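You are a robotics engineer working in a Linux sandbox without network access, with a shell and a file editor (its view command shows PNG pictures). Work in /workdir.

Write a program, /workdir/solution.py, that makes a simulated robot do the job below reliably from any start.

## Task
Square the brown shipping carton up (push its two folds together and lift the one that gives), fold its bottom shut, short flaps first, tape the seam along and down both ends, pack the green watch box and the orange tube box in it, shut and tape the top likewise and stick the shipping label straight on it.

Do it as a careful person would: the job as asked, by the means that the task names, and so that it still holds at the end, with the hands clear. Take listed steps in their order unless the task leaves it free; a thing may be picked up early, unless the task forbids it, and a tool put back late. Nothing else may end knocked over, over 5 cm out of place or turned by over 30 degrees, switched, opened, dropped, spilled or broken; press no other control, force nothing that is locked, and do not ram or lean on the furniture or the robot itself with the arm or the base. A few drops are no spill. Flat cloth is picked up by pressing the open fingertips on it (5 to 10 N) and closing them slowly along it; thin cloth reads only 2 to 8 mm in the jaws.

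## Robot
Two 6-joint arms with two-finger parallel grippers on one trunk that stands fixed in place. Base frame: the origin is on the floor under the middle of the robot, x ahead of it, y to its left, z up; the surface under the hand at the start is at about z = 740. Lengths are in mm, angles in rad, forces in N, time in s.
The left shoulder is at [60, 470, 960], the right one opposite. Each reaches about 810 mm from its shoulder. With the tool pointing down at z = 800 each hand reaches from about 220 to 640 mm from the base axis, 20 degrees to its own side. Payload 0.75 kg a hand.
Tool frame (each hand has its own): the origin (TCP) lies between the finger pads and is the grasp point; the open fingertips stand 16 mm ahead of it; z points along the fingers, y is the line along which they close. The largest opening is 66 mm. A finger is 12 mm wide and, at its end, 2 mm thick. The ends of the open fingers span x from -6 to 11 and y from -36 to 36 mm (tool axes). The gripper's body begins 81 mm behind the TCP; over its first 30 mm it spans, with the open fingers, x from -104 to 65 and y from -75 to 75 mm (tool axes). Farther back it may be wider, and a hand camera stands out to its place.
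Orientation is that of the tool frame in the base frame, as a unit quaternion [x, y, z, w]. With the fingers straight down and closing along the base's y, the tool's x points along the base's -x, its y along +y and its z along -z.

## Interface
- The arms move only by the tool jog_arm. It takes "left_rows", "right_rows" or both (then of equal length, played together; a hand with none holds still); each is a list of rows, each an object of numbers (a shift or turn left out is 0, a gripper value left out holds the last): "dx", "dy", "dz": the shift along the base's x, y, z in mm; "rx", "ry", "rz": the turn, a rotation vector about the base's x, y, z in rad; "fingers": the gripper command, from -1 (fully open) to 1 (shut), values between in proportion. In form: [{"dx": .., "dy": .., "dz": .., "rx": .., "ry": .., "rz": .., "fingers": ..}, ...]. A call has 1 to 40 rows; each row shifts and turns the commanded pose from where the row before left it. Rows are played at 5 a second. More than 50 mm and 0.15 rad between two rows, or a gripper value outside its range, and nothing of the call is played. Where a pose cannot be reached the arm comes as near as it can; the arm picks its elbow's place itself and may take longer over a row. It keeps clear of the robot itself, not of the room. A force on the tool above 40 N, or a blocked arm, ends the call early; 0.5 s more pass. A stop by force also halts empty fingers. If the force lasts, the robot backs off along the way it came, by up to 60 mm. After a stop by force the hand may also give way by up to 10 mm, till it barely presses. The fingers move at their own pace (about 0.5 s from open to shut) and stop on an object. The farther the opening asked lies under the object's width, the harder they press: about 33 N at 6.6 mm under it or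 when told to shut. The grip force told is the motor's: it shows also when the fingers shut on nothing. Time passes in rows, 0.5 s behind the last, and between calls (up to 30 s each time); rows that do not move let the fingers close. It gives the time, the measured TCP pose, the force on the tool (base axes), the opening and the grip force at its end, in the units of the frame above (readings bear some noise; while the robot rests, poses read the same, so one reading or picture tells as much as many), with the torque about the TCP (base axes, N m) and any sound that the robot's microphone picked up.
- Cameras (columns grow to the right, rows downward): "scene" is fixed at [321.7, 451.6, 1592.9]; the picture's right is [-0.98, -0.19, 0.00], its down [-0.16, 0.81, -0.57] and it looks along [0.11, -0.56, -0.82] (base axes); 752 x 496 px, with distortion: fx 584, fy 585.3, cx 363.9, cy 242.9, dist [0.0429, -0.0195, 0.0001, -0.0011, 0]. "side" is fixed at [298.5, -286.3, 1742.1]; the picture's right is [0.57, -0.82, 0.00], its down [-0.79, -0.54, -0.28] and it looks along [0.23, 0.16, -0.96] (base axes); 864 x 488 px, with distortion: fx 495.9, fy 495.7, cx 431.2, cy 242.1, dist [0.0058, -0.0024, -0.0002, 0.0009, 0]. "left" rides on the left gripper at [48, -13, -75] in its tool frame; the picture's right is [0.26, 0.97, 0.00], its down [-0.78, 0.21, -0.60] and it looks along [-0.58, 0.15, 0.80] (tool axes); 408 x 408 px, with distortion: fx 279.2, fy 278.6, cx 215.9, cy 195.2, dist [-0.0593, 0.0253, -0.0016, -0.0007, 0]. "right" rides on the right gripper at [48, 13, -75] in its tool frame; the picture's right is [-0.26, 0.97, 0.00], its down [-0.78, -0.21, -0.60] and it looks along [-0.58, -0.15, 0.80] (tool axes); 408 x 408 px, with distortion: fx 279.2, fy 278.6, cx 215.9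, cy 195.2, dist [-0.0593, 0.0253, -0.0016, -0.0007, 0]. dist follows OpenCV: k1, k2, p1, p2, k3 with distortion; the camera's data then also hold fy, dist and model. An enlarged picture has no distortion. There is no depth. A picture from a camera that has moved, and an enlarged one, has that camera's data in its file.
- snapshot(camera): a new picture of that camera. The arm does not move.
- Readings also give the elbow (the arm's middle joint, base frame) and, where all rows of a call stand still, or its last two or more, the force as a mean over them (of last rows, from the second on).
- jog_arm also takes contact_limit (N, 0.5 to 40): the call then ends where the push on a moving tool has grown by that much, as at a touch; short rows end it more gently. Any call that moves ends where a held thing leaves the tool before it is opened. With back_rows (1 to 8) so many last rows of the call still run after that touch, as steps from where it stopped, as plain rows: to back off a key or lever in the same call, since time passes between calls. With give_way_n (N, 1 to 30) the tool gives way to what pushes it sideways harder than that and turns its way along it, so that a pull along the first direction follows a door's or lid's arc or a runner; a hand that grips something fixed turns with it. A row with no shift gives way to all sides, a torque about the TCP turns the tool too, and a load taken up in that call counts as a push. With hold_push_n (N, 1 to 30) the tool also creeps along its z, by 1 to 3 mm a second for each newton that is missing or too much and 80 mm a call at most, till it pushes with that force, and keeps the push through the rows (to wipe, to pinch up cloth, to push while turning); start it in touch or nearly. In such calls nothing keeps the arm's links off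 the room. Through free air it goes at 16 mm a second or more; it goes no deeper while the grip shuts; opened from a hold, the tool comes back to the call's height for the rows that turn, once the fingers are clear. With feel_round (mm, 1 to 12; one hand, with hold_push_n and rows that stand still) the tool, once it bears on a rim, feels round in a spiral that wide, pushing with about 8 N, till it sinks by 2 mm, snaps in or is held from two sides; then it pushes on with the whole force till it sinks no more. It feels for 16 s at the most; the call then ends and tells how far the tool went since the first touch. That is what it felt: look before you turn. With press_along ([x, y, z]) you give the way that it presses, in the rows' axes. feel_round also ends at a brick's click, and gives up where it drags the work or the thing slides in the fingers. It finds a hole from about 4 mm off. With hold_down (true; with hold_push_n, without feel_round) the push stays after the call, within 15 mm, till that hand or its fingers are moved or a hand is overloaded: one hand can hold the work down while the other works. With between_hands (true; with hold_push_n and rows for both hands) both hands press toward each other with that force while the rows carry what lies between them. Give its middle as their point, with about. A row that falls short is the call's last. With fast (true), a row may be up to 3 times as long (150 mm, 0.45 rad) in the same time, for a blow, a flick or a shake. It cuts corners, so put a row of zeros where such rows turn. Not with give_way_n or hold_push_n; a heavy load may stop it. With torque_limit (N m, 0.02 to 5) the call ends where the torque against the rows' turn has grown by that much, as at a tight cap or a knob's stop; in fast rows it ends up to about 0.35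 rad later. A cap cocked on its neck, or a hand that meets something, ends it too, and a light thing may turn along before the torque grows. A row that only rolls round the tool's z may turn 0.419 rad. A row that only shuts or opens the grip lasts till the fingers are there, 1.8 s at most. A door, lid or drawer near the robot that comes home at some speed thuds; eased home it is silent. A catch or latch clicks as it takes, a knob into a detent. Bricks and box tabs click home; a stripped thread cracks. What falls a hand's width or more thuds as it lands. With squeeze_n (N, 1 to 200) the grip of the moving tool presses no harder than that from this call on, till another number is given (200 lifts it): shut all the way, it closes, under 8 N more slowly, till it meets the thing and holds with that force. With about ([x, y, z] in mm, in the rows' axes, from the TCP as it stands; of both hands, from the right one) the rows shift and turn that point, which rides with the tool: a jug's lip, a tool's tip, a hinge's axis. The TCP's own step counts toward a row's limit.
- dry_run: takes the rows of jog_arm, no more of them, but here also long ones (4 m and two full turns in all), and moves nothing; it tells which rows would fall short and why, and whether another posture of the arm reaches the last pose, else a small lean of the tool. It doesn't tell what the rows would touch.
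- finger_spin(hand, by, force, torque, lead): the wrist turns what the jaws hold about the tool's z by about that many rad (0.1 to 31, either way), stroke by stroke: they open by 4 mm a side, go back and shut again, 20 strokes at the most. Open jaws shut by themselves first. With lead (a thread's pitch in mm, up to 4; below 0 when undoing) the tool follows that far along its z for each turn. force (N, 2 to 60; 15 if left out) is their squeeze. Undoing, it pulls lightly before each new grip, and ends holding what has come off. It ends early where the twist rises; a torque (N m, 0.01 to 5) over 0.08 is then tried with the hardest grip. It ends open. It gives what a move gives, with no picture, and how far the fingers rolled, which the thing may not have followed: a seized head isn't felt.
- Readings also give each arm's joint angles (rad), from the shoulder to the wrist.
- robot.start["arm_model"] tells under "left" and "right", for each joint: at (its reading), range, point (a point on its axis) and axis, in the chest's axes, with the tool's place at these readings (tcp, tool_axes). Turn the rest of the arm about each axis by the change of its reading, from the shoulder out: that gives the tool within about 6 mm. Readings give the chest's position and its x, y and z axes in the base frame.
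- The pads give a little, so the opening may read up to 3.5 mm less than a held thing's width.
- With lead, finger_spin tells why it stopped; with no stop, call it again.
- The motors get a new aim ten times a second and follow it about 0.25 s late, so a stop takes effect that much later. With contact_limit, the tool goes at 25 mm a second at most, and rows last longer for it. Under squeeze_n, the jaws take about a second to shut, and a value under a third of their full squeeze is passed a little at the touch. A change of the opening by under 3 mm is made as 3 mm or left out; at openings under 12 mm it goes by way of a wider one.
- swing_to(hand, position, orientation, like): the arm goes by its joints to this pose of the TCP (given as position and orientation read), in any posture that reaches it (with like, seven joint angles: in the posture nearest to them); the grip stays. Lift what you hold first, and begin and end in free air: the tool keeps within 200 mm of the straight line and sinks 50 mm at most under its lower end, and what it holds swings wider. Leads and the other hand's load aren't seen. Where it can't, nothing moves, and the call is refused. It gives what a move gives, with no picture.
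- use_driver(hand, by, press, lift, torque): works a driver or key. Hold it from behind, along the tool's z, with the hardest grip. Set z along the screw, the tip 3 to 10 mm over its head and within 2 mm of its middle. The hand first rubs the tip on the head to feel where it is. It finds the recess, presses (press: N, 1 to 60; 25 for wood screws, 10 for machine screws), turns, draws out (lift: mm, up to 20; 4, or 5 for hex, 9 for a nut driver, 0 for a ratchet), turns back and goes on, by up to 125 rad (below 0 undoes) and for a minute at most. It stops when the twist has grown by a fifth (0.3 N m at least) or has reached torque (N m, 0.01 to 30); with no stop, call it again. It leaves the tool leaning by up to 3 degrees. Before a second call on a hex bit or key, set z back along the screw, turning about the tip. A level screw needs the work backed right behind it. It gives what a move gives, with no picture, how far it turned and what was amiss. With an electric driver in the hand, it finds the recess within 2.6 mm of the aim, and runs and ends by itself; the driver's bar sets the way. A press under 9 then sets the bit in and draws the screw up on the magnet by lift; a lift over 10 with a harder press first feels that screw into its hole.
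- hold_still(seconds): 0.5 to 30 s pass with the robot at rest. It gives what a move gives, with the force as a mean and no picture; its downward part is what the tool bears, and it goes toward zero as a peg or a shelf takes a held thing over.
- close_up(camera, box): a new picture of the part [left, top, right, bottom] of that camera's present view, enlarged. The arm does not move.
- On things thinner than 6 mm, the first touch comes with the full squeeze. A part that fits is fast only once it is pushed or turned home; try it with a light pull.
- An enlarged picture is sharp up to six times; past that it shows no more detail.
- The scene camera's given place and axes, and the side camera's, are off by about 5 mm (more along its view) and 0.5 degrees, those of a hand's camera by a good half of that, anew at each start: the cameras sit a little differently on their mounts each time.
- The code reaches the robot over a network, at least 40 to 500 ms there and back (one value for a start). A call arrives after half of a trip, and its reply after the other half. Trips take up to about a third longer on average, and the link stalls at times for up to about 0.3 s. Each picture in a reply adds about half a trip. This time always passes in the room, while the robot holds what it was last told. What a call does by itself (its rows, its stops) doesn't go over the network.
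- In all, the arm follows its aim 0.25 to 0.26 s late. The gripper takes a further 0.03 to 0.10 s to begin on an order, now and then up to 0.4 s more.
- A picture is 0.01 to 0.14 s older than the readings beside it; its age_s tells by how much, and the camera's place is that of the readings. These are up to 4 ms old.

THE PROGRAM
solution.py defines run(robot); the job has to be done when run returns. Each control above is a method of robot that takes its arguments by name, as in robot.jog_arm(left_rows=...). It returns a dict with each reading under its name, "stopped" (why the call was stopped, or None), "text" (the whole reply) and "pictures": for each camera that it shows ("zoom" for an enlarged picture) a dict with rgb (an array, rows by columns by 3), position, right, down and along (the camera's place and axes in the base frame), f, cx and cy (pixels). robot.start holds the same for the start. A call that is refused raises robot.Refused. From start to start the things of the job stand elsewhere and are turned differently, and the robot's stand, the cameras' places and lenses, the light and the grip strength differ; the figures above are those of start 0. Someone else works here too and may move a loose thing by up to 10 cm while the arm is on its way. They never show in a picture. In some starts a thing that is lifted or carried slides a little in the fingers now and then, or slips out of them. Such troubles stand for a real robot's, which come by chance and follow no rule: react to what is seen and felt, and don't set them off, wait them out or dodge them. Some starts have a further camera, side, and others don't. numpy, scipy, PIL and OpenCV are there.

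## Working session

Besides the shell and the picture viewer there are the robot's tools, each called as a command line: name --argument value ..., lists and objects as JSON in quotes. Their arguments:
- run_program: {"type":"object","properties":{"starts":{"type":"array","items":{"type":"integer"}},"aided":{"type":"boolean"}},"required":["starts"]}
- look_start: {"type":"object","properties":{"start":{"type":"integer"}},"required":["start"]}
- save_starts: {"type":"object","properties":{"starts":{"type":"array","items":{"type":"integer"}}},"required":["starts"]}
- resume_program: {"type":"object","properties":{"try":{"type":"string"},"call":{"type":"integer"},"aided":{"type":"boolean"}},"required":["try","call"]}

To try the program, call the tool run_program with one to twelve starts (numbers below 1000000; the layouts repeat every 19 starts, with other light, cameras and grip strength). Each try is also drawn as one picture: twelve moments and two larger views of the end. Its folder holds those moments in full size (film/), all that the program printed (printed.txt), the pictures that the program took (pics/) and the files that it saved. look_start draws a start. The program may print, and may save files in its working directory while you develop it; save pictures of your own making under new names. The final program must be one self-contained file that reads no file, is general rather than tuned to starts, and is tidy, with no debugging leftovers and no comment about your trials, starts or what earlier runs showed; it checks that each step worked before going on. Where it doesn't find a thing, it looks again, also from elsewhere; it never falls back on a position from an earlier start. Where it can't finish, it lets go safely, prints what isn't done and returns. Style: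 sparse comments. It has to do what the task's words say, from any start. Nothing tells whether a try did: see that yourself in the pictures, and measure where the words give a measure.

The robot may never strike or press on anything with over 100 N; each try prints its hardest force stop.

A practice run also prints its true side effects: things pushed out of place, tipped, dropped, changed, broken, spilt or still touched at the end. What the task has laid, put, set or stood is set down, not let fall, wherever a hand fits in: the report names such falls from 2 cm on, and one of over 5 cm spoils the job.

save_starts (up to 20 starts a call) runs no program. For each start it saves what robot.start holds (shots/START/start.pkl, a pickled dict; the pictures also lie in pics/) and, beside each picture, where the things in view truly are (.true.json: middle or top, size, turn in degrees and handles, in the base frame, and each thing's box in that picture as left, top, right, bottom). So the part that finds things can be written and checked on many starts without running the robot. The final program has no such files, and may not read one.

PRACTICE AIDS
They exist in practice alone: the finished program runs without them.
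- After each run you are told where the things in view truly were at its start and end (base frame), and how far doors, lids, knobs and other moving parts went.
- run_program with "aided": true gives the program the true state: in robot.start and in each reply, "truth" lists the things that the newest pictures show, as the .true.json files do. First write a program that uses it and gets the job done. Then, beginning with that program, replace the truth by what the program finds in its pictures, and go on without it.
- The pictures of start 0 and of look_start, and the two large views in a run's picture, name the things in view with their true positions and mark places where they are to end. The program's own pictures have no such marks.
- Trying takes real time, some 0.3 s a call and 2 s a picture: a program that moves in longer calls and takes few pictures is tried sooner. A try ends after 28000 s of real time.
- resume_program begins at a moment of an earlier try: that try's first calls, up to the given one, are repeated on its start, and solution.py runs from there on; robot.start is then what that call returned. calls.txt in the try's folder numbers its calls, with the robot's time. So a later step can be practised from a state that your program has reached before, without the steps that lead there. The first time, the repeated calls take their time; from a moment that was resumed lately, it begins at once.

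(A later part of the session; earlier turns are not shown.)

run_program --starts '[76,77,78,79,80,81,82,83,84,85]' --aided true

```text
start 76: the program ran to its end; ended at 4119 s after 2442 calls; force stops 0; side effects: none; picture: runs/082_start76/film.png
truly, at the start (base frame, mm): brown shipping carton middle [430.0, -148.0, 742.0], turned -90.0 degrees; green watch box middle [455.0, 100.0, 770.0], turned -77.0 degrees; brown shipping carton inside top [383.0, -148.0, 818.0], turned -90.0 degrees; orange tube box middle [483.0, 223.0, 768.0], turned 162.0 degrees; shipping label middle [604.0, 140.0, 815.0], turned -90.0 degrees; brown shipping carton front bottom flap middle [339.0, -148.0, 742.0], turned to 0.0 degrees (shut 90.0, open 0.0); brown shipping carton left bottom flap middle [343.0, -118.0, 748.0], turned to 0.0 degrees (shut 90.0, open 0.0); brown shipping carton left wall middle [430.0, -118.0, 748.0], turned to 2.0 degrees (shut 90.0, open 0.0); brown shipping carton back bottom flap middle [340.0, -298.0, 751.0], turned to 0.0 degrees (shut 90.0, open 0.0); brown shipping carton back wall middle [431.0, -298.0, 751.0], turned to 178.0 degrees (shut 90.0, open 0.0); brown shipping carton right bottom flap middle [344.0, -328.0, 744.0], turned to -0.0 degrees (shut 90.0, open 0.0); brown shipping carton right wall middle [431.0, -328.0, 744.0], turned to 2.0 degrees (shut 90.0, open 0.0); order board middle [420.0, 170.0, 744.0], turned -90.0 degrees; brown shipping carton left top flap middle [517.0, -117.0, 748.0], turned to 0.0 degrees (shut 90.0, open 0.0); brown shipping carton front top flap middle [522.0, -147.0, 742.0], turned to 0.0 degrees (shut 90.0, open 0.0); brown shipping carton back top flap middle [523.0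, -297.0, 751.0], turned to 0.0 degrees (shut 90.0, open 0.0)
truly, at the end (base frame, mm): brown shipping carton middle [389.0, -24.0, 795.0], turned 0.0 degrees; green watch box middle [394.0, -117.0, 764.0], turned -88.0 degrees; brown shipping carton inside top [389.0, -100.0, 748.0], turned 0.0 degrees; orange tube box middle [395.0, -111.0, 804.0], turned 91.0 degrees; shipping label middle [389.0, -62.0, 850.0], turned -89.0 degrees; brown shipping carton back top flap middle [396.0, -139.0, 848.0], turned to 90.1 degrees (shut 90.0, open 0.0); brown shipping carton left top flap middle [324.0, -99.0, 844.0], turned to 90.0 degrees (shut 90.0, open 0.0); brown shipping carton back wall middle [396.0, -177.0, 795.0], turned to 92.6 degrees (shut 90.0, open 0.0); brown shipping carton left wall middle [286.0, -101.0, 795.0], turned to 87.4 degrees (shut 90.0, open 0.0); brown shipping carton front top flap middle [389.0, -62.0, 848.0], turned to 90.3 degrees (shut 90.0, open 0.0); brown shipping carton right top flap middle [461.0, -101.0, 844.0], turned to 90.0 degrees (shut 90.0, open 0.0); order board middle [420.0, 170.0, 744.0], turned -90.0 degrees; brown shipping carton left bottom flap middle [324.0, -99.0, 745.0], turned to 89.7 degrees (shut 90.0, open 0.0); brown shipping carton back bottom flap middle [396.0, -139.0, 742.0], turned to 90.0 degrees (shut 90.0, open 0.0)
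truly, parts that move: brown shipping carton front bottom flap turns from 90 (shut) to 0 (open) degrees: 0 at the start, -10 to 90.6 on the way, 90 at the end; brown shipping carton left bottom flap turns from 90 (shut) to 0 (open) degrees: 0 at the start, 0 to 166.7 on the way, 89.7 at the end; brown shipping carton left wall turns from 90 (shut) to 0 (open) degrees: 2 at the start, 2 to 134.2 on the way, 87.4 at the end; brown shipping carton back bottom flap turns from 90 (shut) to 0 (open) degrees: 0 at the start, -74.9 to 90.8 on the way, 90 at the end; brown shipping carton back wall turns from 90 (shut) to 0 (open) degrees: 178 at the start, 45.8 to 178 on the way, 92.6 at the end; brown shipping carton right bottom flap turns from 90 (shut) to 0 (open) degrees: -0 at the start, -0 to 167.5 on the way, 89.7 at the end; brown shipping carton right wall turns from 90 (shut) to 0 (open) degrees: 2 at the start, 2 to 134.2 on the way, 87.4 at the end; brown shipping carton left top flap turns from 90 (shut) to 0 (open) degrees: 0 at the start, 0 to 166 on the way, 90 at the end

start 77: the program ran to its end; ended at 1025 s after 698 calls; force stops 0; side effects: none; picture: runs/082_start77/film.png
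truly, at the start (base frame, mm): brown shipping carton middle [387.0, -117.0, 742.0], turned -115.0 degrees; green watch box middle [409.0, 146.0, 770.0], turned 73.0 degrees; brown shipping carton inside top [344.0, -98.0, 818.0], turned -115.0 degrees; orange tube box middle [402.0, 275.0, 768.0], turned 111.0 degrees; shipping label middle [526.0, 94.0, 815.0], turned -68.0 degrees; order board middle [319.0, 205.0, 744.0], turned -93.0 degrees; brown shipping carton left bottom flap middle [320.0, -53.0, 748.0], turned to 0.0 degrees (shut 90.0, open 0.0); brown shipping carton front bottom flap middle [304.0, -79.0, 742.0], turned to 0.0 degrees (shut 90.0, open 0.0); label feeder middle [550.0, 104.0, 777.0], turned -68.0 degrees; brown shipping carton left wall middle [400.0, -90.0, 748.0], turned to 2.0 degrees (shut 90.0, open 0.0); brown shipping carton back bottom flap middle [241.0, -215.0, 751.0], turned to 0.0 degrees (shut 90.0, open 0.0); brown shipping carton back wall middle [324.0, -253.0, 751.0], turned to 178.0 degrees (shut 90.0, open 0.0); brown shipping carton left top flap middle [479.0, -127.0, 748.0], turned to 0.0 degrees (shut 90.0, open 0.0); brown shipping carton front top flap middle [470.0, -156.0, 742.0], turned to 0.0 degrees (shut 90.0, open 0.0); brown shipping carton back top flap middle [407.0, -292.0, 751.0], turned to 0.0 degrees (shut 90.0, open 0.0); green shorts middle [614.0, 364.0, 773.0], its own corners (two of the hem, then the upper outer ends) [[604.0, 318.0, 741.0], [734.0, 327.0, 741.0], [733.0, 432.0, 746.0], [584.0, 457.0, 742.0]], the middle of its top edge [690.0, 384.0, 741.0], 18% lying open
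truly, at the end (base frame, mm): brown shipping carton middle [370.0, -22.0, 795.0], turned 1.0 degrees; green watch box middle [366.0, -115.0, 767.0], turned 105.0 degrees; brown shipping carton inside top [372.0, -99.0, 748.0], turned 1.0 degrees; orange tube box middle [366.0, -108.0, 807.0], turned 90.0 degrees; shipping label middle [370.0, -58.0, 850.0], turned -86.0 degrees; brown shipping carton back top flap middle [372.0, -138.0, 848.0], turned to 90.4 degrees (shut 90.0, open 0.0); brown shipping carton left top flap middle [303.0, -101.0, 842.0], turned to 93.0 degrees (shut 90.0, open 0.0); brown shipping carton back wall middle [373.0, -176.0, 795.0], turned to 89.9 degrees (shut 90.0, open 0.0); order board middle [319.0, 205.0, 744.0], turned -93.0 degrees; brown shipping carton front top flap middle [371.0, -60.0, 848.0], turned to 90.5 degrees (shut 90.0, open 0.0); brown shipping carton left wall middle [265.0, -102.0, 795.0], turned to 90.1 degrees (shut 90.0, open 0.0); brown shipping carton right top flap middle [440.0, -97.0, 842.0], turned to 93.3 degrees (shut 90.0, open 0.0); brown shipping carton back bottom flap middle [372.0, -138.0, 742.0], turned to 90.0 degrees (shut 90.0, open 0.0); brown shipping carton left bottom flap middle [303.0, -101.0, 745.0], turned to 89.7 degrees (shut 90.0, open 0.0); red tape gun middle [387.0, -525.0, 769.0], turned 3.0 degrees; brown shipping carton right wall middle [478.0, -96.0, 795.0], turned to 90.1 degrees (shut 90.0, open 0.0)
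truly, parts that move: brown shipping carton left bottom flap turns from 90 (shut) to 0 (open) degrees: 0 at the start, 0 to 163.2 on the way, 89.7 at the end; brown shipping carton front bottom flap turns from 90 (shut) to 0 (open) degrees: 0 at the start, -6.7 to 90.4 on the way, 90 at the end; brown shipping carton left wall turns from 90 (shut) to 0 (open) degrees: 2 at the start, 2 to 135 on the way, 90.1 at the end; brown shipping carton back bottom flap turns from 90 (shut) to 0 (open) degrees: 0 at the start, -92.8 to 90.4 on the way, 90 at the end; brown shipping carton back wall turns from 90 (shut) to 0 (open) degrees: 178 at the start, 45 to 178 on the way, 89.9 at the end; brown shipping carton left top flap turns from 90 (shut) to 0 (open) degrees: 0 at the start, 0 to 166.2 on the way, 93 at the end; brown shipping carton front top flap turns from 90 (shut) to 0 (open) degrees: 0 at the start, -69.1 to 90.6 on the way, 90.5 at the end; brown shipping carton back top flap turns from 90 (shut) to 0 (open) degrees: 0 at the start, -74.6 to 90.6 on the way, 90.4 at the end

start 78: the program ran to its end; ended at 1088 s after 712 calls; force stops 0; side effects: none; picture: runs/082_start78/film.png
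truly, at the start (base frame, mm): brown shipping carton middle [452.0, -154.0, 742.0], turned -93.0 degrees; green watch box middle [367.0, 266.0, 770.0], turned 20.0 degrees; brown shipping carton inside top [405.0, -151.0, 818.0], turned -93.0 degrees; orange tube box middle [503.0, 209.0, 768.0], turned -124.0 degrees; shipping label middle [614.0, 163.0, 815.0], turned -96.0 degrees; brown shipping carton left bottom flap middle [366.0, -118.0, 748.0], turned to 0.0 degrees (shut 90.0, open 0.0); brown shipping carton front bottom flap middle [361.0, -148.0, 742.0], turned to 0.0 degrees (shut 90.0, open 0.0); brown shipping carton left wall middle [454.0, -124.0, 748.0], turned to 2.0 degrees (shut 90.0, open 0.0); brown shipping carton back bottom flap middle [352.0, -298.0, 751.0], turned to 0.0 degrees (shut 90.0, open 0.0); brown shipping carton left top flap middle [541.0, -129.0, 748.0], turned to 0.0 degrees (shut 90.0, open 0.0); brown shipping carton back wall middle [443.0, -303.0, 751.0], turned to 178.0 degrees (shut 90.0, open 0.0); brown shipping carton front top flap middle [543.0, -159.0, 742.0], turned to 0.0 degrees (shut 90.0, open 0.0); brown shipping carton right bottom flap middle [354.0, -328.0, 744.0], turned to -0.0 degrees (shut 90.0, open 0.0); brown shipping carton right wall middle [441.0, -333.0, 744.0], turned to 2.0 degrees (shut 90.0, open 0.0); order board middle [409.0, 217.0, 744.0], turned -99.0 degrees; brown shipping carton back top flap middle [534.0, -309.0, 751.0], turned to 0.0 degrees (shut 90.0, open 0.0)
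truly, at the end (base frame, mm): brown shipping carton middle [396.0, -23.0, 795.0], turned 1.0 degrees; green watch box middle [393.0, -120.0, 766.0], turned 91.0 degrees; brown shipping carton inside top [397.0, -100.0, 748.0], turned 1.0 degrees; orange tube box middle [395.0, -108.0, 806.0], turned 91.0 degrees; shipping label middle [393.0, -63.0, 851.0], turned -89.0 degrees; order board middle [409.0, 217.0, 744.0], turned -99.0 degrees; red tape gun middle [489.0, -486.0, 769.0], turned 0.0 degrees
truly, parts that move: brown shipping carton left bottom flap turns from 90 (shut) to 0 (open) degrees: 0 at the start, 0 to 166.9 on the way, 89.7 at the end; brown shipping carton front bottom flap turns from 90 (shut) to 0 (open) degrees: 0 at the start, -6.1 to 90.4 on the way, 90 at the end; brown shipping carton left wall turns from 90 (shut) to 0 (open) degrees: 2 at the start, 2 to 135 on the way, 89.9 at the end; brown shipping carton back bottom flap turns from 90 (shut) to 0 (open) degrees: 0 at the start, -90.9 to 90.4 on the way, 90 at the end; brown shipping carton left top flap turns from 90 (shut) to 0 (open) degrees: 0 at the start, 0 to 165 on the way, 90 at the end; brown shipping carton back wall turns from 90 (shut) to 0 (open) degrees: 178 at the start, 45 to 178 on the way, 90.1 at the end; brown shipping carton front top flap turns from 90 (shut) to 0 (open) degrees: 0 at the start, -70.1 to 90.4 on the way, 90.3 at the end; brown shipping carton right bottom flap turns from 90 (shut) to 0 (open) degrees: -0 at the start, -0 to 164.2 on the way, 89.7 at the end

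start 79: the program ran to its end; ended at 1333 s after 811 calls; force stops 0; side effects: none; picture: runs/082_start79/film.png
truly, at the start (base frame, mm): brown shipping carton middle [448.0, -181.0, 742.0], turned -62.0 degrees; green watch box middle [355.0, 156.0, 770.0], turned 29.0 degrees; brown shipping carton inside top [406.0, -203.0, 818.0], turned -62.0 degrees; orange tube box middle [484.0, 79.0, 768.0], turned -121.0 degrees; shipping label middle [621.0, 72.0, 815.0], turned -90.0 degrees; brown shipping carton left bottom flap middle [357.0, -195.0, 748.0], turned to 0.0 degrees (shut 90.0, open 0.0); brown shipping carton front bottom flap middle [367.0, -223.0, 742.0], turned to 0.0 degrees (shut 90.0, open 0.0); brown shipping carton back bottom flap middle [437.0, -356.0, 751.0], turned to 0.0 degrees (shut 90.0, open 0.0); brown shipping carton left wall middle [434.0, -154.0, 748.0], turned to 2.0 degrees (shut 90.0, open 0.0); order board middle [425.0, 120.0, 744.0], turned -106.0 degrees; brown shipping carton back wall middle [518.0, -313.0, 751.0], turned to 178.0 degrees (shut 90.0, open 0.0); brown shipping carton left top flap middle [511.0, -113.0, 748.0], turned to 0.0 degrees (shut 90.0, open 0.0); brown shipping carton front top flap middle [529.0, -138.0, 742.0], turned to 0.0 degrees (shut 90.0, open 0.0); brown shipping carton back top flap middle [599.0, -271.0, 751.0], turned to 0.0 degrees (shut 90.0, open 0.0); label feeder middle [647.0, 72.0, 777.0], turned -90.0 degrees; red tape gun middle [481.0, -574.0, 769.0], turned 12.0 degrees
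truly, at the end (base frame, mm): brown shipping carton middle [398.0, -25.0, 795.0], turned 0.0 degrees; green watch box middle [399.0, -119.0, 764.0], turned 90.0 degrees; brown shipping carton inside top [398.0, -102.0, 748.0], turned 0.0 degrees; orange tube box middle [396.0, -114.0, 804.0], turned 90.0 degrees; shipping label middle [397.0, -65.0, 851.0], turned -90.0 degrees; brown shipping carton back top flap middle [401.0, -141.0, 848.0], turned to 90.2 degrees (shut 90.0, open 0.0); brown shipping carton back wall middle [400.0, -179.0, 795.0], turned to 91.2 degrees (shut 90.0, open 0.0); brown shipping carton left top flap middle [331.0, -101.0, 844.0], turned to 90.0 degrees (shut 90.0, open 0.0); brown shipping carton left wall middle [292.0, -102.0, 795.0], turned to 88.8 degrees (shut 90.0, open 0.0); brown shipping carton right top flap middle [468.0, -103.0, 844.0], turned to 90.0 degrees (shut 90.0, open 0.0); brown shipping carton front top flap middle [398.0, -64.0, 848.0], turned to 90.3 degrees (shut 90.0, open 0.0); red tape gun middle [487.0, -575.0, 769.0], turned 12.0 degrees; brown shipping carton back bottom flap middle [401.0, -141.0, 742.0], turned to 90.0 degrees (shut 90.0, open 0.0); order board middle [425.0, 120.0, 744.0], turned -106.0 degrees; brown shipping carton left bottom flap middle [331.0, -101.0, 745.0], turned to 89.7 degrees (shut 90.0, open 0.0)
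truly, parts that move: brown shipping carton left bottom flap turns from 90 (shut) to 0 (open) degrees: 0 at the start, 0 to 167.2 on the way, 89.7 at the end; brown shipping carton front bottom flap turns from 90 (shut) to 0 (open) degrees: 0 at the start, -3.6 to 90 on the way, 90 at the end; brown shipping carton back bottom flap turns from 90 (shut) to 0 (open) degrees: 0 at the start, -78.2 to 90.4 on the way, 90 at the end; brown shipping carton left wall turns from 90 (shut) to 0 (open) degrees: 2 at the start, 2 to 135 on the way, 88.8 at the end; brown shipping carton back wall turns from 90 (shut) to 0 (open) degrees: 178 at the start, 45 to 178 on the way, 91.2 at the end; brown shipping carton left top flap turns from 90 (shut) to 0 (open) degrees: 0 at the start, 0 to 166.5 on the way, 90 at the end; brown shipping carton front top flap turns from 90 (shut) to 0 (open) degrees: 0 at the start, -65.2 to 90.3 on the way, 90.3 at the end; brown shipping carton back top flap turns from 90 (shut) to 0 (open) degrees: 0 at the start, -74.8 to 90.4 on the way, 90.2 at the end

start 80: the program ran to its end; ended at 1058 s after 669 calls; force stops 0; side effects: none; picture: runs/082_start80/film.png
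truly, at the start (base frame, mm): brown shipping carton middle [382.0, -276.0, 742.0], turned -83.0 degrees; green watch box middle [401.0, -6.0, 770.0], turned -123.0 degrees; brown shipping carton inside top [335.0, -282.0, 818.0], turned -83.0 degrees; orange tube box middle [261.0, 107.0, 764.0], turned 10.0 degrees; shipping label middle [517.0, -24.0, 815.0], turned -107.0 degrees; brown shipping carton back bottom flap middle [309.0, -436.0, 751.0], turned to 0.0 degrees (shut 90.0, open 0.0); brown shipping carton back wall middle [399.0, -425.0, 751.0], turned to 178.0 degrees (shut 90.0, open 0.0); brown shipping carton front bottom flap middle [291.0, -287.0, 742.0], turned to 0.0 degrees (shut 90.0, open 0.0); brown shipping carton left bottom flap middle [292.0, -257.0, 748.0], turned to 0.0 degrees (shut 90.0, open 0.0); brown shipping carton back top flap middle [490.0, -415.0, 751.0], turned to 0.0 degrees (shut 90.0, open 0.0); brown shipping carton left wall middle [379.0, -246.0, 748.0], turned to 2.0 degrees (shut 90.0, open 0.0); brown shipping carton front top flap middle [473.0, -266.0, 742.0], turned to 0.0 degrees (shut 90.0, open 0.0); brown shipping carton left top flap middle [465.0, -236.0, 748.0], turned to 0.0 degrees (shut 90.0, open 0.0); order board middle [336.0, 26.0, 744.0], turned -78.0 degrees; red tape gun middle [386.0, -651.0, 769.0], turned 12.0 degrees; label feeder middle [542.0, -31.0, 777.0], turned -107.0 degrees
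truly, at the end (base frame, mm): brown shipping carton middle [368.0, -183.0, 795.0], turned 0.0 degrees; green watch box middle [370.0, -239.0, 768.0], turned -104.0 degrees; brown shipping carton inside top [369.0, -260.0, 748.0], turned 0.0 degrees; orange tube box middle [260.0, 111.0, 764.0], turned 10.0 degrees; shipping label middle [517.0, -24.0, 815.0], turned -107.0 degrees; brown shipping carton back top flap middle [370.0, -359.0, 879.0], turned to -35.5 degrees (shut 90.0, open 0.0); brown shipping carton left top flap middle [262.0, -261.0, 882.0], turned to 0.1 degrees (shut 90.0, open 0.0); brown shipping carton right top flap middle [476.0, -259.0, 882.0], turned to 0.7 degrees (shut 90.0, open 0.0); brown shipping carton back wall middle [370.0, -337.0, 795.0], turned to 90.4 degrees (shut 90.0, open 0.0); brown shipping carton front top flap middle [368.0, -163.0, 881.0], turned to -31.6 degrees (shut 90.0, open 0.0); brown shipping carton left wall middle [262.0, -261.0, 795.0], turned to 89.6 degrees (shut 90.0, open 0.0); brown shipping carton back bottom flap middle [370.0, -299.0, 742.0], turned to 90.2 degrees (shut 90.0, open 0.0); brown shipping carton right wall middle [476.0, -260.0, 795.0], turned to 89.6 degrees (shut 90.0, open 0.0); brown shipping carton left bottom flap middle [300.0, -260.0, 746.0], turned to 89.9 degrees (shut 90.0, open 0.0); brown shipping carton front bottom flap middle [369.0, -221.0, 742.0], turned to 90.0 degrees (shut 90.0, open 0.0); brown shipping carton right bottom flap middle [438.0, -260.0, 746.0], turned to 89.9 degrees (shut 90.0, open 0.0)
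truly, parts that move: brown shipping carton back bottom flap turns from 90 (shut) to 0 (open) degrees: 0 at the start, -89 to 90.5 on the way, 90.2 at the end; brown shipping carton back wall turns from 90 (shut) to 0 (open) degrees: 178 at the start, 45 to 178 on the way, 90.4 at the end; brown shipping carton front bottom flap turns from 90 (shut) to 0 (open) degrees: 0 at the start, -3.1 to 90.1 on the way, 90 at the end; brown shipping carton left bottom flap turns from 90 (shut) to 0 (open) degrees: 0 at the start, 0 to 163.1 on the way, 89.9 at the end; brown shipping carton back top flap turns from 90 (shut) to 0 (open) degrees: 0 at the start, -73.7 to 4.7 on the way, -35.5 at the end; brown shipping carton left wall turns from 90 (shut) to 0 (open) degrees: 2 at the start, 2 to 135 on the way, 89.6 at the end; brown shipping carton front top flap turns from 90 (shut) to 0 (open) degrees: 0 at the start, -65.4 to 4.5 on the way, -31.6 at the end; brown shipping carton left top flap turns from 90 (shut) to 0 (open) degrees: 0 at the start, 0 to 0.1 on the way, 0.1 at the end

start 81: the program ran to its end; ended at 1152 s after 718 calls; force stops 0; side effects: none; picture: runs/082_start81/film.png
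truly, at the start (base frame, mm): brown shipping carton middle [378.0, -127.0, 742.0], turned -83.0 degrees; green watch box middle [333.0, 130.0, 768.0], turned -163.0 degrees; brown shipping carton inside top [331.0, -133.0, 818.0], turned -83.0 degrees; orange tube box middle [468.0, 262.0, 768.0], turned -81.0 degrees; shipping label middle [575.0, 116.0, 815.0], turned -83.0 degrees; brown shipping carton left bottom flap middle [287.0, -108.0, 748.0], turned to 0.0 degrees (shut 90.0, open 0.0); brown shipping carton front bottom flap middle [287.0, -138.0, 742.0], turned to 0.0 degrees (shut 90.0, open 0.0); brown shipping carton left wall middle [374.0, -97.0, 748.0], turned to 2.0 degrees (shut 90.0, open 0.0); brown shipping carton back bottom flap middle [304.0, -287.0, 751.0], turned to 0.0 degrees (shut 90.0, open 0.0); brown shipping carton back wall middle [395.0, -276.0, 751.0], turned to 178.0 degrees (shut 90.0, open 0.0); order board middle [396.0, 208.0, 744.0], turned -105.0 degrees; brown shipping carton left top flap middle [461.0, -87.0, 748.0], turned to 0.0 degrees (shut 90.0, open 0.0); brown shipping carton front top flap middle [468.0, -117.0, 742.0], turned to 0.0 degrees (shut 90.0, open 0.0); brown shipping carton back top flap middle [486.0, -266.0, 751.0], turned to 0.0 degrees (shut 90.0, open 0.0); label feeder middle [601.0, 119.0, 777.0], turned -83.0 degrees; red tape gun middle [421.0, -494.0, 769.0], turned 12.0 degrees
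truly, at the end (base frame, mm): brown shipping carton middle [368.0, -23.0, 795.0], turned 1.0 degrees; green watch box middle [370.0, -115.0, 764.0], turned -89.0 degrees; brown shipping carton inside top [369.0, -99.0, 748.0], turned 1.0 degrees; orange tube box middle [369.0, -109.0, 804.0], turned 91.0 degrees; shipping label middle [367.0, -59.0, 850.0], turned -88.0 degrees; brown shipping carton back top flap middle [372.0, -138.0, 848.0], turned to 90.2 degrees (shut 90.0, open 0.0); brown shipping carton back wall middle [372.0, -176.0, 795.0], turned to 90.9 degrees (shut 90.0, open 0.0); red tape gun middle [423.0, -495.0, 769.0], turned 12.0 degrees; brown shipping carton left top flap middle [301.0, -100.0, 844.0], turned to 90.0 degrees (shut 90.0, open 0.0); brown shipping carton right top flap middle [439.0, -99.0, 844.0], turned to 90.0 degrees (shut 90.0, open 0.0); brown shipping carton front top flap middle [368.0, -61.0, 848.0], turned to 90.3 degrees (shut 90.0, open 0.0); brown shipping carton left wall middle [263.0, -101.0, 795.0], turned to 89.1 degrees (shut 90.0, open 0.0); order board middle [396.0, 207.0, 744.0], turned -105.0 degrees; brown shipping carton back bottom flap middle [372.0, -138.0, 742.0], turned to 90.0 degrees (shut 90.0, open 0.0); brown shipping carton left bottom flap middle [301.0, -100.0, 745.0], turned to 89.7 degrees (shut 90.0, open 0.0); brown shipping carton right wall middle [477.0, -98.0, 795.0], turned to 89.1 degrees (shut 90.0, open 0.0)
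truly, parts that move: brown shipping carton left bottom flap turns from 90 (shut) to 0 (open) degrees: 0 at the start, 0 to 166.5 on the way, 89.7 at the end; brown shipping carton front bottom flap turns from 90 (shut) to 0 (open) degrees: 0 at the start, -5.6 to 90.2 on the way, 90 at the end; brown shipping carton left wall turns from 90 (shut) to 0 (open) degrees: 2 at the start, 2 to 135 on the way, 89.1 at the end; brown shipping carton back bottom flap turns from 90 (shut) to 0 (open) degrees: 0 at the start, -82.5 to 90.6 on the way, 90 at the end; brown shipping carton back wall turns from 90 (shut) to 0 (open) degrees: 178 at the start, 45 to 178 on the way, 90.9 at the end; brown shipping carton left top flap turns from 90 (shut) to 0 (open) degrees: 0 at the start, 0 to 165.4 on the way, 90 at the end; brown shipping carton front top flap turns from 90 (shut) to 0 (open) degrees: 0 at the start, -67.7 to 90.3 on the way, 90.3 at the end; brown shipping carton back top flap turns from 90 (shut) to 0 (open) degrees: 0 at the start, -72.5 to 90.5 on the way, 90.2 at the end

start 82: the program ran to its end; ended at 1084 s after 721 calls; force stops 0; side effects: none; picture: runs/082_start82/film.png
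truly, at the start (base frame, mm): brown shipping carton middle [486.0, -38.0, 742.0], turned -92.0 degrees; green watch box middle [337.0, 223.0, 770.0], turned -167.0 degrees; brown shipping carton inside top [439.0, -36.0, 818.0], turned -92.0 degrees; orange tube box middle [499.0, 169.0, 768.0], turned 73.0 degrees; shipping label middle [604.0, 190.0, 815.0], turned -90.0 degrees; order board middle [420.0, 220.0, 744.0], turned -90.0 degrees; brown shipping carton back bottom flap middle [389.0, -184.0, 751.0], turned to 0.0 degrees (shut 90.0, open 0.0); brown shipping carton left bottom flap middle [399.0, -4.0, 748.0], turned to 0.0 degrees (shut 90.0, open 0.0); brown shipping carton front bottom flap middle [394.0, -34.0, 742.0], turned to 0.0 degrees (shut 90.0, open 0.0); brown shipping carton right bottom flap middle [392.0, -214.0, 744.0], turned to -0.0 degrees (shut 90.0, open 0.0); brown shipping carton left wall middle [487.0, -8.0, 748.0], turned to 2.0 degrees (shut 90.0, open 0.0); label feeder middle [630.0, 190.0, 777.0], turned -90.0 degrees; brown shipping carton back wall middle [480.0, -187.0, 751.0], turned to 178.0 degrees (shut 90.0, open 0.0); brown shipping carton right wall middle [479.0, -218.0, 744.0], turned to 2.0 degrees (shut 90.0, open 0.0); brown shipping carton left top flap middle [574.0, -11.0, 748.0], turned to 0.0 degrees (shut 90.0, open 0.0); brown shipping carton back top flap middle [571.0, -191.0, 751.0], turned to 0.0 degrees (shut 90.0, open 0.0)
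truly, at the end (base frame, mm): brown shipping carton middle [396.0, -23.0, 795.0], turned 0.0 degrees; green watch box middle [398.0, -115.0, 764.0], turned 89.0 degrees; brown shipping carton inside top [395.0, -100.0, 748.0], turned 0.0 degrees; orange tube box middle [397.0, -110.0, 804.0], turned -89.0 degrees; shipping label middle [394.0, -61.0, 851.0], turned -91.0 degrees; brown shipping carton back top flap middle [397.0, -139.0, 848.0], turned to 90.2 degrees (shut 90.0, open 0.0); brown shipping carton left top flap middle [328.0, -99.0, 844.0], turned to 90.0 degrees (shut 90.0, open 0.0); brown shipping carton back wall middle [397.0, -177.0, 795.0], turned to 91.0 degrees (shut 90.0, open 0.0); brown shipping carton left wall middle [289.0, -99.0, 795.0], turned to 89.0 degrees (shut 90.0, open 0.0); brown shipping carton front top flap middle [395.0, -61.0, 848.0], turned to 90.3 degrees (shut 90.0, open 0.0); order board middle [420.0, 220.0, 744.0], turned -90.0 degrees; brown shipping carton right top flap middle [465.0, -101.0, 844.0], turned to 90.0 degrees (shut 90.0, open 0.0); brown shipping carton left bottom flap middle [328.0, -99.0, 745.0], turned to 89.7 degrees (shut 90.0, open 0.0); brown shipping carton back bottom flap middle [397.0, -139.0, 742.0], turned to 90.0 degrees (shut 90.0, open 0.0)
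truly, parts that move: brown shipping carton back bottom flap turns from 90 (shut) to 0 (open) degrees: 0 at the start, -86.7 to 90.6 on the way, 90 at the end; brown shipping carton left bottom flap turns from 90 (shut) to 0 (open) degrees: 0 at the start, 0 to 167.7 on the way, 89.7 at the end; brown shipping carton front bottom flap turns from 90 (shut) to 0 (open) degrees: 0 at the start, -4.7 to 90.5 on the way, 90 at the end; brown shipping carton right bottom flap turns from 90 (shut) to 0 (open) degrees: -0 at the start, -0 to 167.4 on the way, 89.7 at the end; brown shipping carton left wall turns from 90 (shut) to 0 (open) degrees: 2 at the start, 2 to 135 on the way, 89 at the end; brown shipping carton back wall turns from 90 (shut) to 0 (open) degrees: 178 at the start, 45 to 178 on the way, 91 at the end; brown shipping carton right wall turns from 90 (shut) to 0 (open) degrees: 2 at the start, 2 to 135 on the way, 89 at the end; brown shipping carton left top flap turns from 90 (shut) to 0 (open) degrees: 0 at the start, 0 to 166.7 on the way, 90 at the end

start 83: the program ran to its end; ended at 1349 s after 705 calls; force stops 0; side effects: none; picture: runs/082_start83/film.png
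truly, at the start (base frame, mm): brown shipping carton middle [421.0, -81.0, 742.0], turned -68.0 degrees; green watch box middle [308.0, 314.0, 770.0], turned 12.0 degrees; brown shipping carton inside top [377.0, -99.0, 818.0], turned -68.0 degrees; orange tube box middle [452.0, 242.0, 768.0], turned 82.0 degrees; shipping label middle [563.0, 163.0, 815.0], turned -91.0 degrees; brown shipping carton left bottom flap middle [328.0, -86.0, 748.0], turned to 0.0 degrees (shut 90.0, open 0.0); brown shipping carton left wall middle [409.0, -53.0, 748.0], turned to 2.0 degrees (shut 90.0, open 0.0); brown shipping carton front bottom flap middle [336.0, -115.0, 742.0], turned to 0.0 degrees (shut 90.0, open 0.0); brown shipping carton left top flap middle [491.0, -21.0, 748.0], turned to 0.0 degrees (shut 90.0, open 0.0); brown shipping carton front top flap middle [505.0, -47.0, 742.0], turned to 0.0 degrees (shut 90.0, open 0.0); brown shipping carton back bottom flap middle [391.0, -254.0, 751.0], turned to 0.0 degrees (shut 90.0, open 0.0); order board middle [357.0, 230.0, 744.0], turned -97.0 degrees; brown shipping carton back wall middle [476.0, -221.0, 751.0], turned to 178.0 degrees (shut 90.0, open 0.0); brown shipping carton right bottom flap middle [406.0, -281.0, 744.0], turned to -0.0 degrees (shut 90.0, open 0.0); brown shipping carton back top flap middle [561.0, -187.0, 751.0], turned to 0.0 degrees (shut 90.0, open 0.0); label feeder middle [589.0, 163.0, 777.0], turned -91.0 degrees
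truly, at the end (base frame, mm): brown shipping carton middle [368.0, -21.0, 795.0], turned 0.0 degrees; green watch box middle [372.0, -117.0, 764.0], turned 91.0 degrees; brown shipping carton inside top [368.0, -98.0, 748.0], turned 0.0 degrees; orange tube box middle [375.0, -109.0, 804.0], turned 91.0 degrees; shipping label middle [369.0, -59.0, 850.0], turned -91.0 degrees; order board middle [357.0, 229.0, 744.0], turned -97.0 degrees
truly, parts that move: brown shipping carton left bottom flap turns from 90 (shut) to 0 (open) degrees: 0 at the start, 0 to 166.6 on the way, 89.7 at the end; brown shipping carton left wall turns from 90 (shut) to 0 (open) degrees: 2 at the start, 2 to 135 on the way, 88.9 at the end; brown shipping carton front bottom flap turns from 90 (shut) to 0 (open) degrees: 0 at the start, -3.8 to 90 on the way, 90 at the end; brown shipping carton left top flap turns from 90 (shut) to 0 (open) degrees: 0 at the start, 0 to 163.8 on the way, 92 at the end; brown shipping carton front top flap turns from 90 (shut) to 0 (open) degrees: 0 at the start, -65.8 to 90.5 on the way, 90.5 at the end; brown shipping carton back bottom flap turns from 90 (shut) to 0 (open) degrees: 0 at the start, -88.5 to 90.5 on the way, 90 at the end; brown shipping carton back wall turns from 90 (shut) to 0 (open) degrees: 178 at the start, 45 to 178 on the way, 91.1 at the end; brown shipping carton right bottom flap turns from 90 (shut) to 0 (open) degrees: -0 at the start, -0.1 to 167.7 on the way, 89.7 at the end

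start 84: the program ran to its end; ended at 1586 s after 821 calls; force stops 0; side effects: none; picture: runs/082_start84/film.png
truly, at the start (base frame, mm): brown shipping carton middle [408.0, -348.0, 742.0], turned 68.0 degrees; green watch box middle [324.0, 153.0, 770.0], turned -9.0 degrees; brown shipping carton inside top [452.0, -366.0, 818.0], turned 68.0 degrees; orange tube box middle [456.0, 17.0, 768.0], turned -176.0 degrees; shipping label middle [566.0, 10.0, 815.0], turned -83.0 degrees; brown shipping carton left wall middle [397.0, -376.0, 748.0], turned to 2.0 degrees (shut 90.0, open 0.0); brown shipping carton left top flap middle [316.0, -344.0, 748.0], turned to 0.0 degrees (shut 90.0, open 0.0); brown shipping carton left bottom flap middle [478.0, -408.0, 748.0], turned to 0.0 degrees (shut 90.0, open 0.0); brown shipping carton front top flap middle [323.0, -315.0, 742.0], turned to 0.0 degrees (shut 90.0, open 0.0); brown shipping carton front bottom flap middle [493.0, -382.0, 742.0], turned to 0.0 degrees (shut 90.0, open 0.0); brown shipping carton back wall middle [463.0, -209.0, 751.0], turned to 178.0 degrees (shut 90.0, open 0.0); brown shipping carton back top flap middle [378.0, -175.0, 751.0], turned to 0.0 degrees (shut 90.0, open 0.0); brown shipping carton back bottom flap middle [548.0, -242.0, 751.0], turned to 0.0 degrees (shut 90.0, open 0.0); order board middle [377.0, 75.0, 744.0], turned -92.0 degrees; red tape gun middle [460.0, -629.0, 769.0], turned 3.0 degrees; label feeder middle [591.0, 13.0, 777.0], turned -83.0 degrees
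truly, at the end (base frame, mm): brown shipping carton middle [363.0, -32.0, 795.0], turned 1.0 degrees; green watch box middle [364.0, -123.0, 766.0], turned 91.0 degrees; brown shipping carton inside top [364.0, -109.0, 748.0], turned 1.0 degrees; orange tube box middle [366.0, -119.0, 806.0], turned 92.0 degrees; shipping label middle [363.0, -69.0, 850.0], turned -87.0 degrees; brown shipping carton back top flap middle [368.0, -147.0, 848.0], turned to 90.2 degrees (shut 90.0, open 0.0); brown shipping carton back wall middle [368.0, -185.0, 795.0], turned to 91.4 degrees (shut 90.0, open 0.0); brown shipping carton left top flap middle [297.0, -109.0, 844.0], turned to 90.6 degrees (shut 90.0, open 0.0); brown shipping carton right top flap middle [434.0, -109.0, 844.0], turned to 90.5 degrees (shut 90.0, open 0.0); brown shipping carton front top flap middle [363.0, -70.0, 848.0], turned to 90.4 degrees (shut 90.0, open 0.0); brown shipping carton left wall middle [258.0, -110.0, 795.0], turned to 88.6 degrees (shut 90.0, open 0.0); brown shipping carton back bottom flap middle [368.0, -147.0, 742.0], turned to 90.0 degrees (shut 90.0, open 0.0); brown shipping carton left bottom flap middle [297.0, -109.0, 745.0], turned to 89.7 degrees (shut 90.0, open 0.0); brown shipping carton right wall middle [472.0, -107.0, 795.0], turned to 88.6 degrees (shut 90.0, open 0.0); red tape gun middle [468.0, -632.0, 769.0], turned 2.0 degrees
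truly, parts that move: brown shipping carton left wall turns from 90 (shut) to 0 (open) degrees: 2 at the start, 2 to 135 on the way, 88.6 at the end; brown shipping carton left top flap turns from 90 (shut) to 0 (open) degrees: 0 at the start, 0 to 162.8 on the way, 90.6 at the end; brown shipping carton left bottom flap turns from 90 (shut) to 0 (open) degrees: 0 at the start, -0.1 to 164.3 on the way, 89.7 at the end; brown shipping carton front top flap turns from 90 (shut) to 0 (open) degrees: 0 at the start, -68.3 to 90.4 on the way, 90.4 at the end; brown shipping carton front bottom flap turns from 90 (shut) to 0 (open) degrees: 0 at the start, -3.8 to 90.4 on the way, 90 at the end; brown shipping carton back wall turns from 90 (shut) to 0 (open) degrees: 178 at the start, 45 to 178 on the way, 91.4 at the end; brown shipping carton back top flap turns from 90 (shut) to 0 (open) degrees: 0 at the start, -73.9 to 90.4 on the way, 90.2 at the end; brown shipping carton back bottom flap turns from 90 (shut) to 0 (open) degrees: 0 at the start, -59 to 90.4 on the way, 90 at the end

start 85: the program ran to its end; ended at 1437 s after 807 calls; force stops 0; side effects: none; picture: runs/082_start85/film.png
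truly, at the start (base frame, mm): brown shipping carton middle [399.0, -127.0, 742.0], turned -52.0 degrees; green watch box middle [382.0, 108.0, 770.0], turned 179.0 degrees; brown shipping carton inside top [362.0, -156.0, 818.0], turned -52.0 degrees; orange tube box middle [473.0, 160.0, 768.0], turned -76.0 degrees; shipping label middle [566.0, 126.0, 815.0], turned -82.0 degrees; brown shipping carton front bottom flap middle [327.0, -183.0, 742.0], turned to 0.0 degrees (shut 90.0, open 0.0); brown shipping carton left bottom flap middle [312.0, -156.0, 748.0], turned to 0.0 degrees (shut 90.0, open 0.0); brown shipping carton back bottom flap middle [418.0, -301.0, 751.0], turned to 0.0 degrees (shut 90.0, open 0.0); brown shipping carton left wall middle [381.0, -103.0, 748.0], turned to 2.0 degrees (shut 90.0, open 0.0); order board middle [381.0, 152.0, 744.0], turned -88.0 degrees; brown shipping carton back wall middle [491.0, -246.0, 751.0], turned to 178.0 degrees (shut 90.0, open 0.0); brown shipping carton left top flap middle [450.0, -50.0, 748.0], turned to 0.0 degrees (shut 90.0, open 0.0); brown shipping carton front top flap middle [472.0, -71.0, 742.0], turned to 0.0 degrees (shut 90.0, open 0.0); brown shipping carton back top flap middle [563.0, -190.0, 751.0], turned to 0.0 degrees (shut 90.0, open 0.0); label feeder middle [592.0, 130.0, 777.0], turned -82.0 degrees; red tape gun middle [452.0, -486.0, 769.0], turned 4.0 degrees
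truly, at the end (base frame, mm): brown shipping carton middle [368.0, -26.0, 795.0], turned 1.0 degrees; green watch box middle [371.0, -124.0, 764.0], turned 92.0 degrees; brown shipping carton inside top [369.0, -103.0, 748.0], turned 1.0 degrees; orange tube box middle [368.0, -111.0, 804.0], turned -89.0 degrees; shipping label middle [367.0, -65.0, 850.0], turned -88.0 degrees; brown shipping carton back top flap middle [371.0, -141.0, 848.0], turned to 90.1 degrees (shut 90.0, open 0.0); brown shipping carton back wall middle [372.0, -180.0, 795.0], turned to 90.6 degrees (shut 90.0, open 0.0); brown shipping carton left top flap middle [301.0, -104.0, 844.0], turned to 89.8 degrees (shut 90.0, open 0.0); red tape gun middle [456.0, -489.0, 769.0], turned 3.0 degrees; brown shipping carton right top flap middle [439.0, -102.0, 844.0], turned to 89.8 degrees (shut 90.0, open 0.0); brown shipping carton front top flap middle [369.0, -64.0, 848.0], turned to 90.0 degrees (shut 90.0, open 0.0); brown shipping carton left wall middle [263.0, -105.0, 795.0], turned to 89.4 degrees (shut 90.0, open 0.0); order board middle [381.0, 152.0, 744.0], turned -88.0 degrees; brown shipping carton back bottom flap middle [371.0, -141.0, 742.0], turned to 90.0 degrees (shut 90.0, open 0.0); brown shipping carton left bottom flap middle [301.0, -104.0, 745.0], turned to 89.7 degrees (shut 90.0, open 0.0); brown shipping carton right wall middle [477.0, -101.0, 795.0], turned to 89.4 degrees (shut 90.0, open 0.0)
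truly, parts that move: brown shipping carton front bottom flap turns from 90 (shut) to 0 (open) degrees: 0 at the start, -4.6 to 90.1 on the way, 90 at the end; brown shipping carton left bottom flap turns from 90 (shut) to 0 (open) degrees: 0 at the start, 0 to 166.1 on the way, 89.7 at the end; brown shipping carton back bottom flap turns from 90 (shut) to 0 (open) degrees: 0 at the start, -85.2 to 90.5 on the way, 90 at the end; brown shipping carton left wall turns from 90 (shut) to 0 (open) degrees: 2 at the start, 2 to 135 on the way, 89.4 at the end; brown shipping carton back wall turns from 90 (shut) to 0 (open) degrees: 178 at the start, 45 to 178 on the way, 90.6 at the end; brown shipping carton left top flap turns from 90 (shut) to 0 (open) degrees: 0 at the start, 0 to 165.9 on the way, 89.8 at the end; brown shipping carton front top flap turns from 90 (shut) to 0 (open) degrees: 0 at the start, -66.6 to 90 on the way, 90 at the end; brown shipping carton back top flap turns from 90 (shut) to 0 (open) degrees: 0 at the start, -74.8 to 90.4 on the way, 90.1 at the end
```

```bash
cd /workdir; dev/lg "" "^== end|TROUBLE|GAVE|VISION|TAPE|askew|force on|thud" | cut -c1-170
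```

```text
#### 082_start76
  VISION FAIL
  TAPE seam not heard
  TAPE (False,)
  TAPE seam not heard
  TAPE (False,)
  TAPE seam not heard
  TAPE (False,)
TROUBLE the tape does not run all along the seam
  TAPE seam not heard
  TAPE (False,)
  TAPE seam not heard
  TAPE (False,)
  TAPE seam not heard
  TAPE (False,)
TROUBLE the tape does not run all along the seam
  TAPE seam not heard
  TAPE (False,)
  TAPE seam not heard
  TAPE (False,)
  TAPE seam not heard
  TAPE (False,)
TROUBLE the tape does not run all along the seam
  TAPE seam not heard
  TAPE (False,)
  TAPE seam not heard
  TAPE (False,)
  TAPE seam not heard
  TAPE (False,)
TROUBLE the tape does not run all along the seam
  TAPE seam not heard
  TAPE (False,)
  TAPE seam not heard
  TAPE (False,)
  TAPE seam not heard
  TAPE (False,)
TROUBLE the tape does not run all along the seam
  TAPE (True,)
  TAPE (True,)
  planned ('askew', 0.3941500301982458)
== end t=4119 calls 2442 cpu 151
#### 082_start77
  TAPE (True,)
  TAPE (True,)
  planned ('askew', 2.1706528707863573)
== end t=1025 calls 698 cpu 65
#### 082_start78
  TAPE (True,)
  TAPE (True,)
  planned ('askew', -0.813994826544884)
== end t=1088 calls 712 cpu 66
#### 082_start79
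TROUBLE the flat has been moved
  TAPE (True,)
  TAPE (True,)
  planned ('askew', -0.27133160884829466)
== end t=1333 calls 811 cpu 70
#### 082_start80
  TAPE (True,)
TROUBLE the orange is not to be seen
TROUBLE the orange box is not in the hand
TROUBLE the orange is not to be seen
TROUBLE the orange is not to be seen
TROUBLE the orange is not to be seen
TROUBLE the orange is not to be seen
TROUBLE the orange is not to be seen
GAVE UP the orange is not to be seen
#### 082_start81
  TAPE (True,)
  TAPE (True,)
  planned ('askew', 0.27133160884829466)
== end t=1152 calls 718 cpu 64
#### 082_start82
  TAPE (True,)
  TAPE (True,)
  NOTE heard: thud / stopped in row 19 (right hand): the held thing left the tool; the commanded pose is now the measured one
TROUBLE something slipped out of the right hand
  planned ('askew', -0.5426632176965893)
== end t=1084 calls 721 cpu 64
#### 082_start83
  TAPE (True,)
  TAPE (True,)
  planned ('askew', -0.9368132478948351)
== end t=1349 calls 705 cpu 62
#### 082_start84
  TAPE (True,)
  TAPE (True,)
  planned ('askew', 1.750808074439719)
== end t=1586 calls 821 cpu 87
#### 082_start85
  TAPE (True,)
  TAPE (False,)
  TAPE (True,)
  planned ('askew', -0.27133160884829466)
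== end t=1436 calls 807 cpu 73
```

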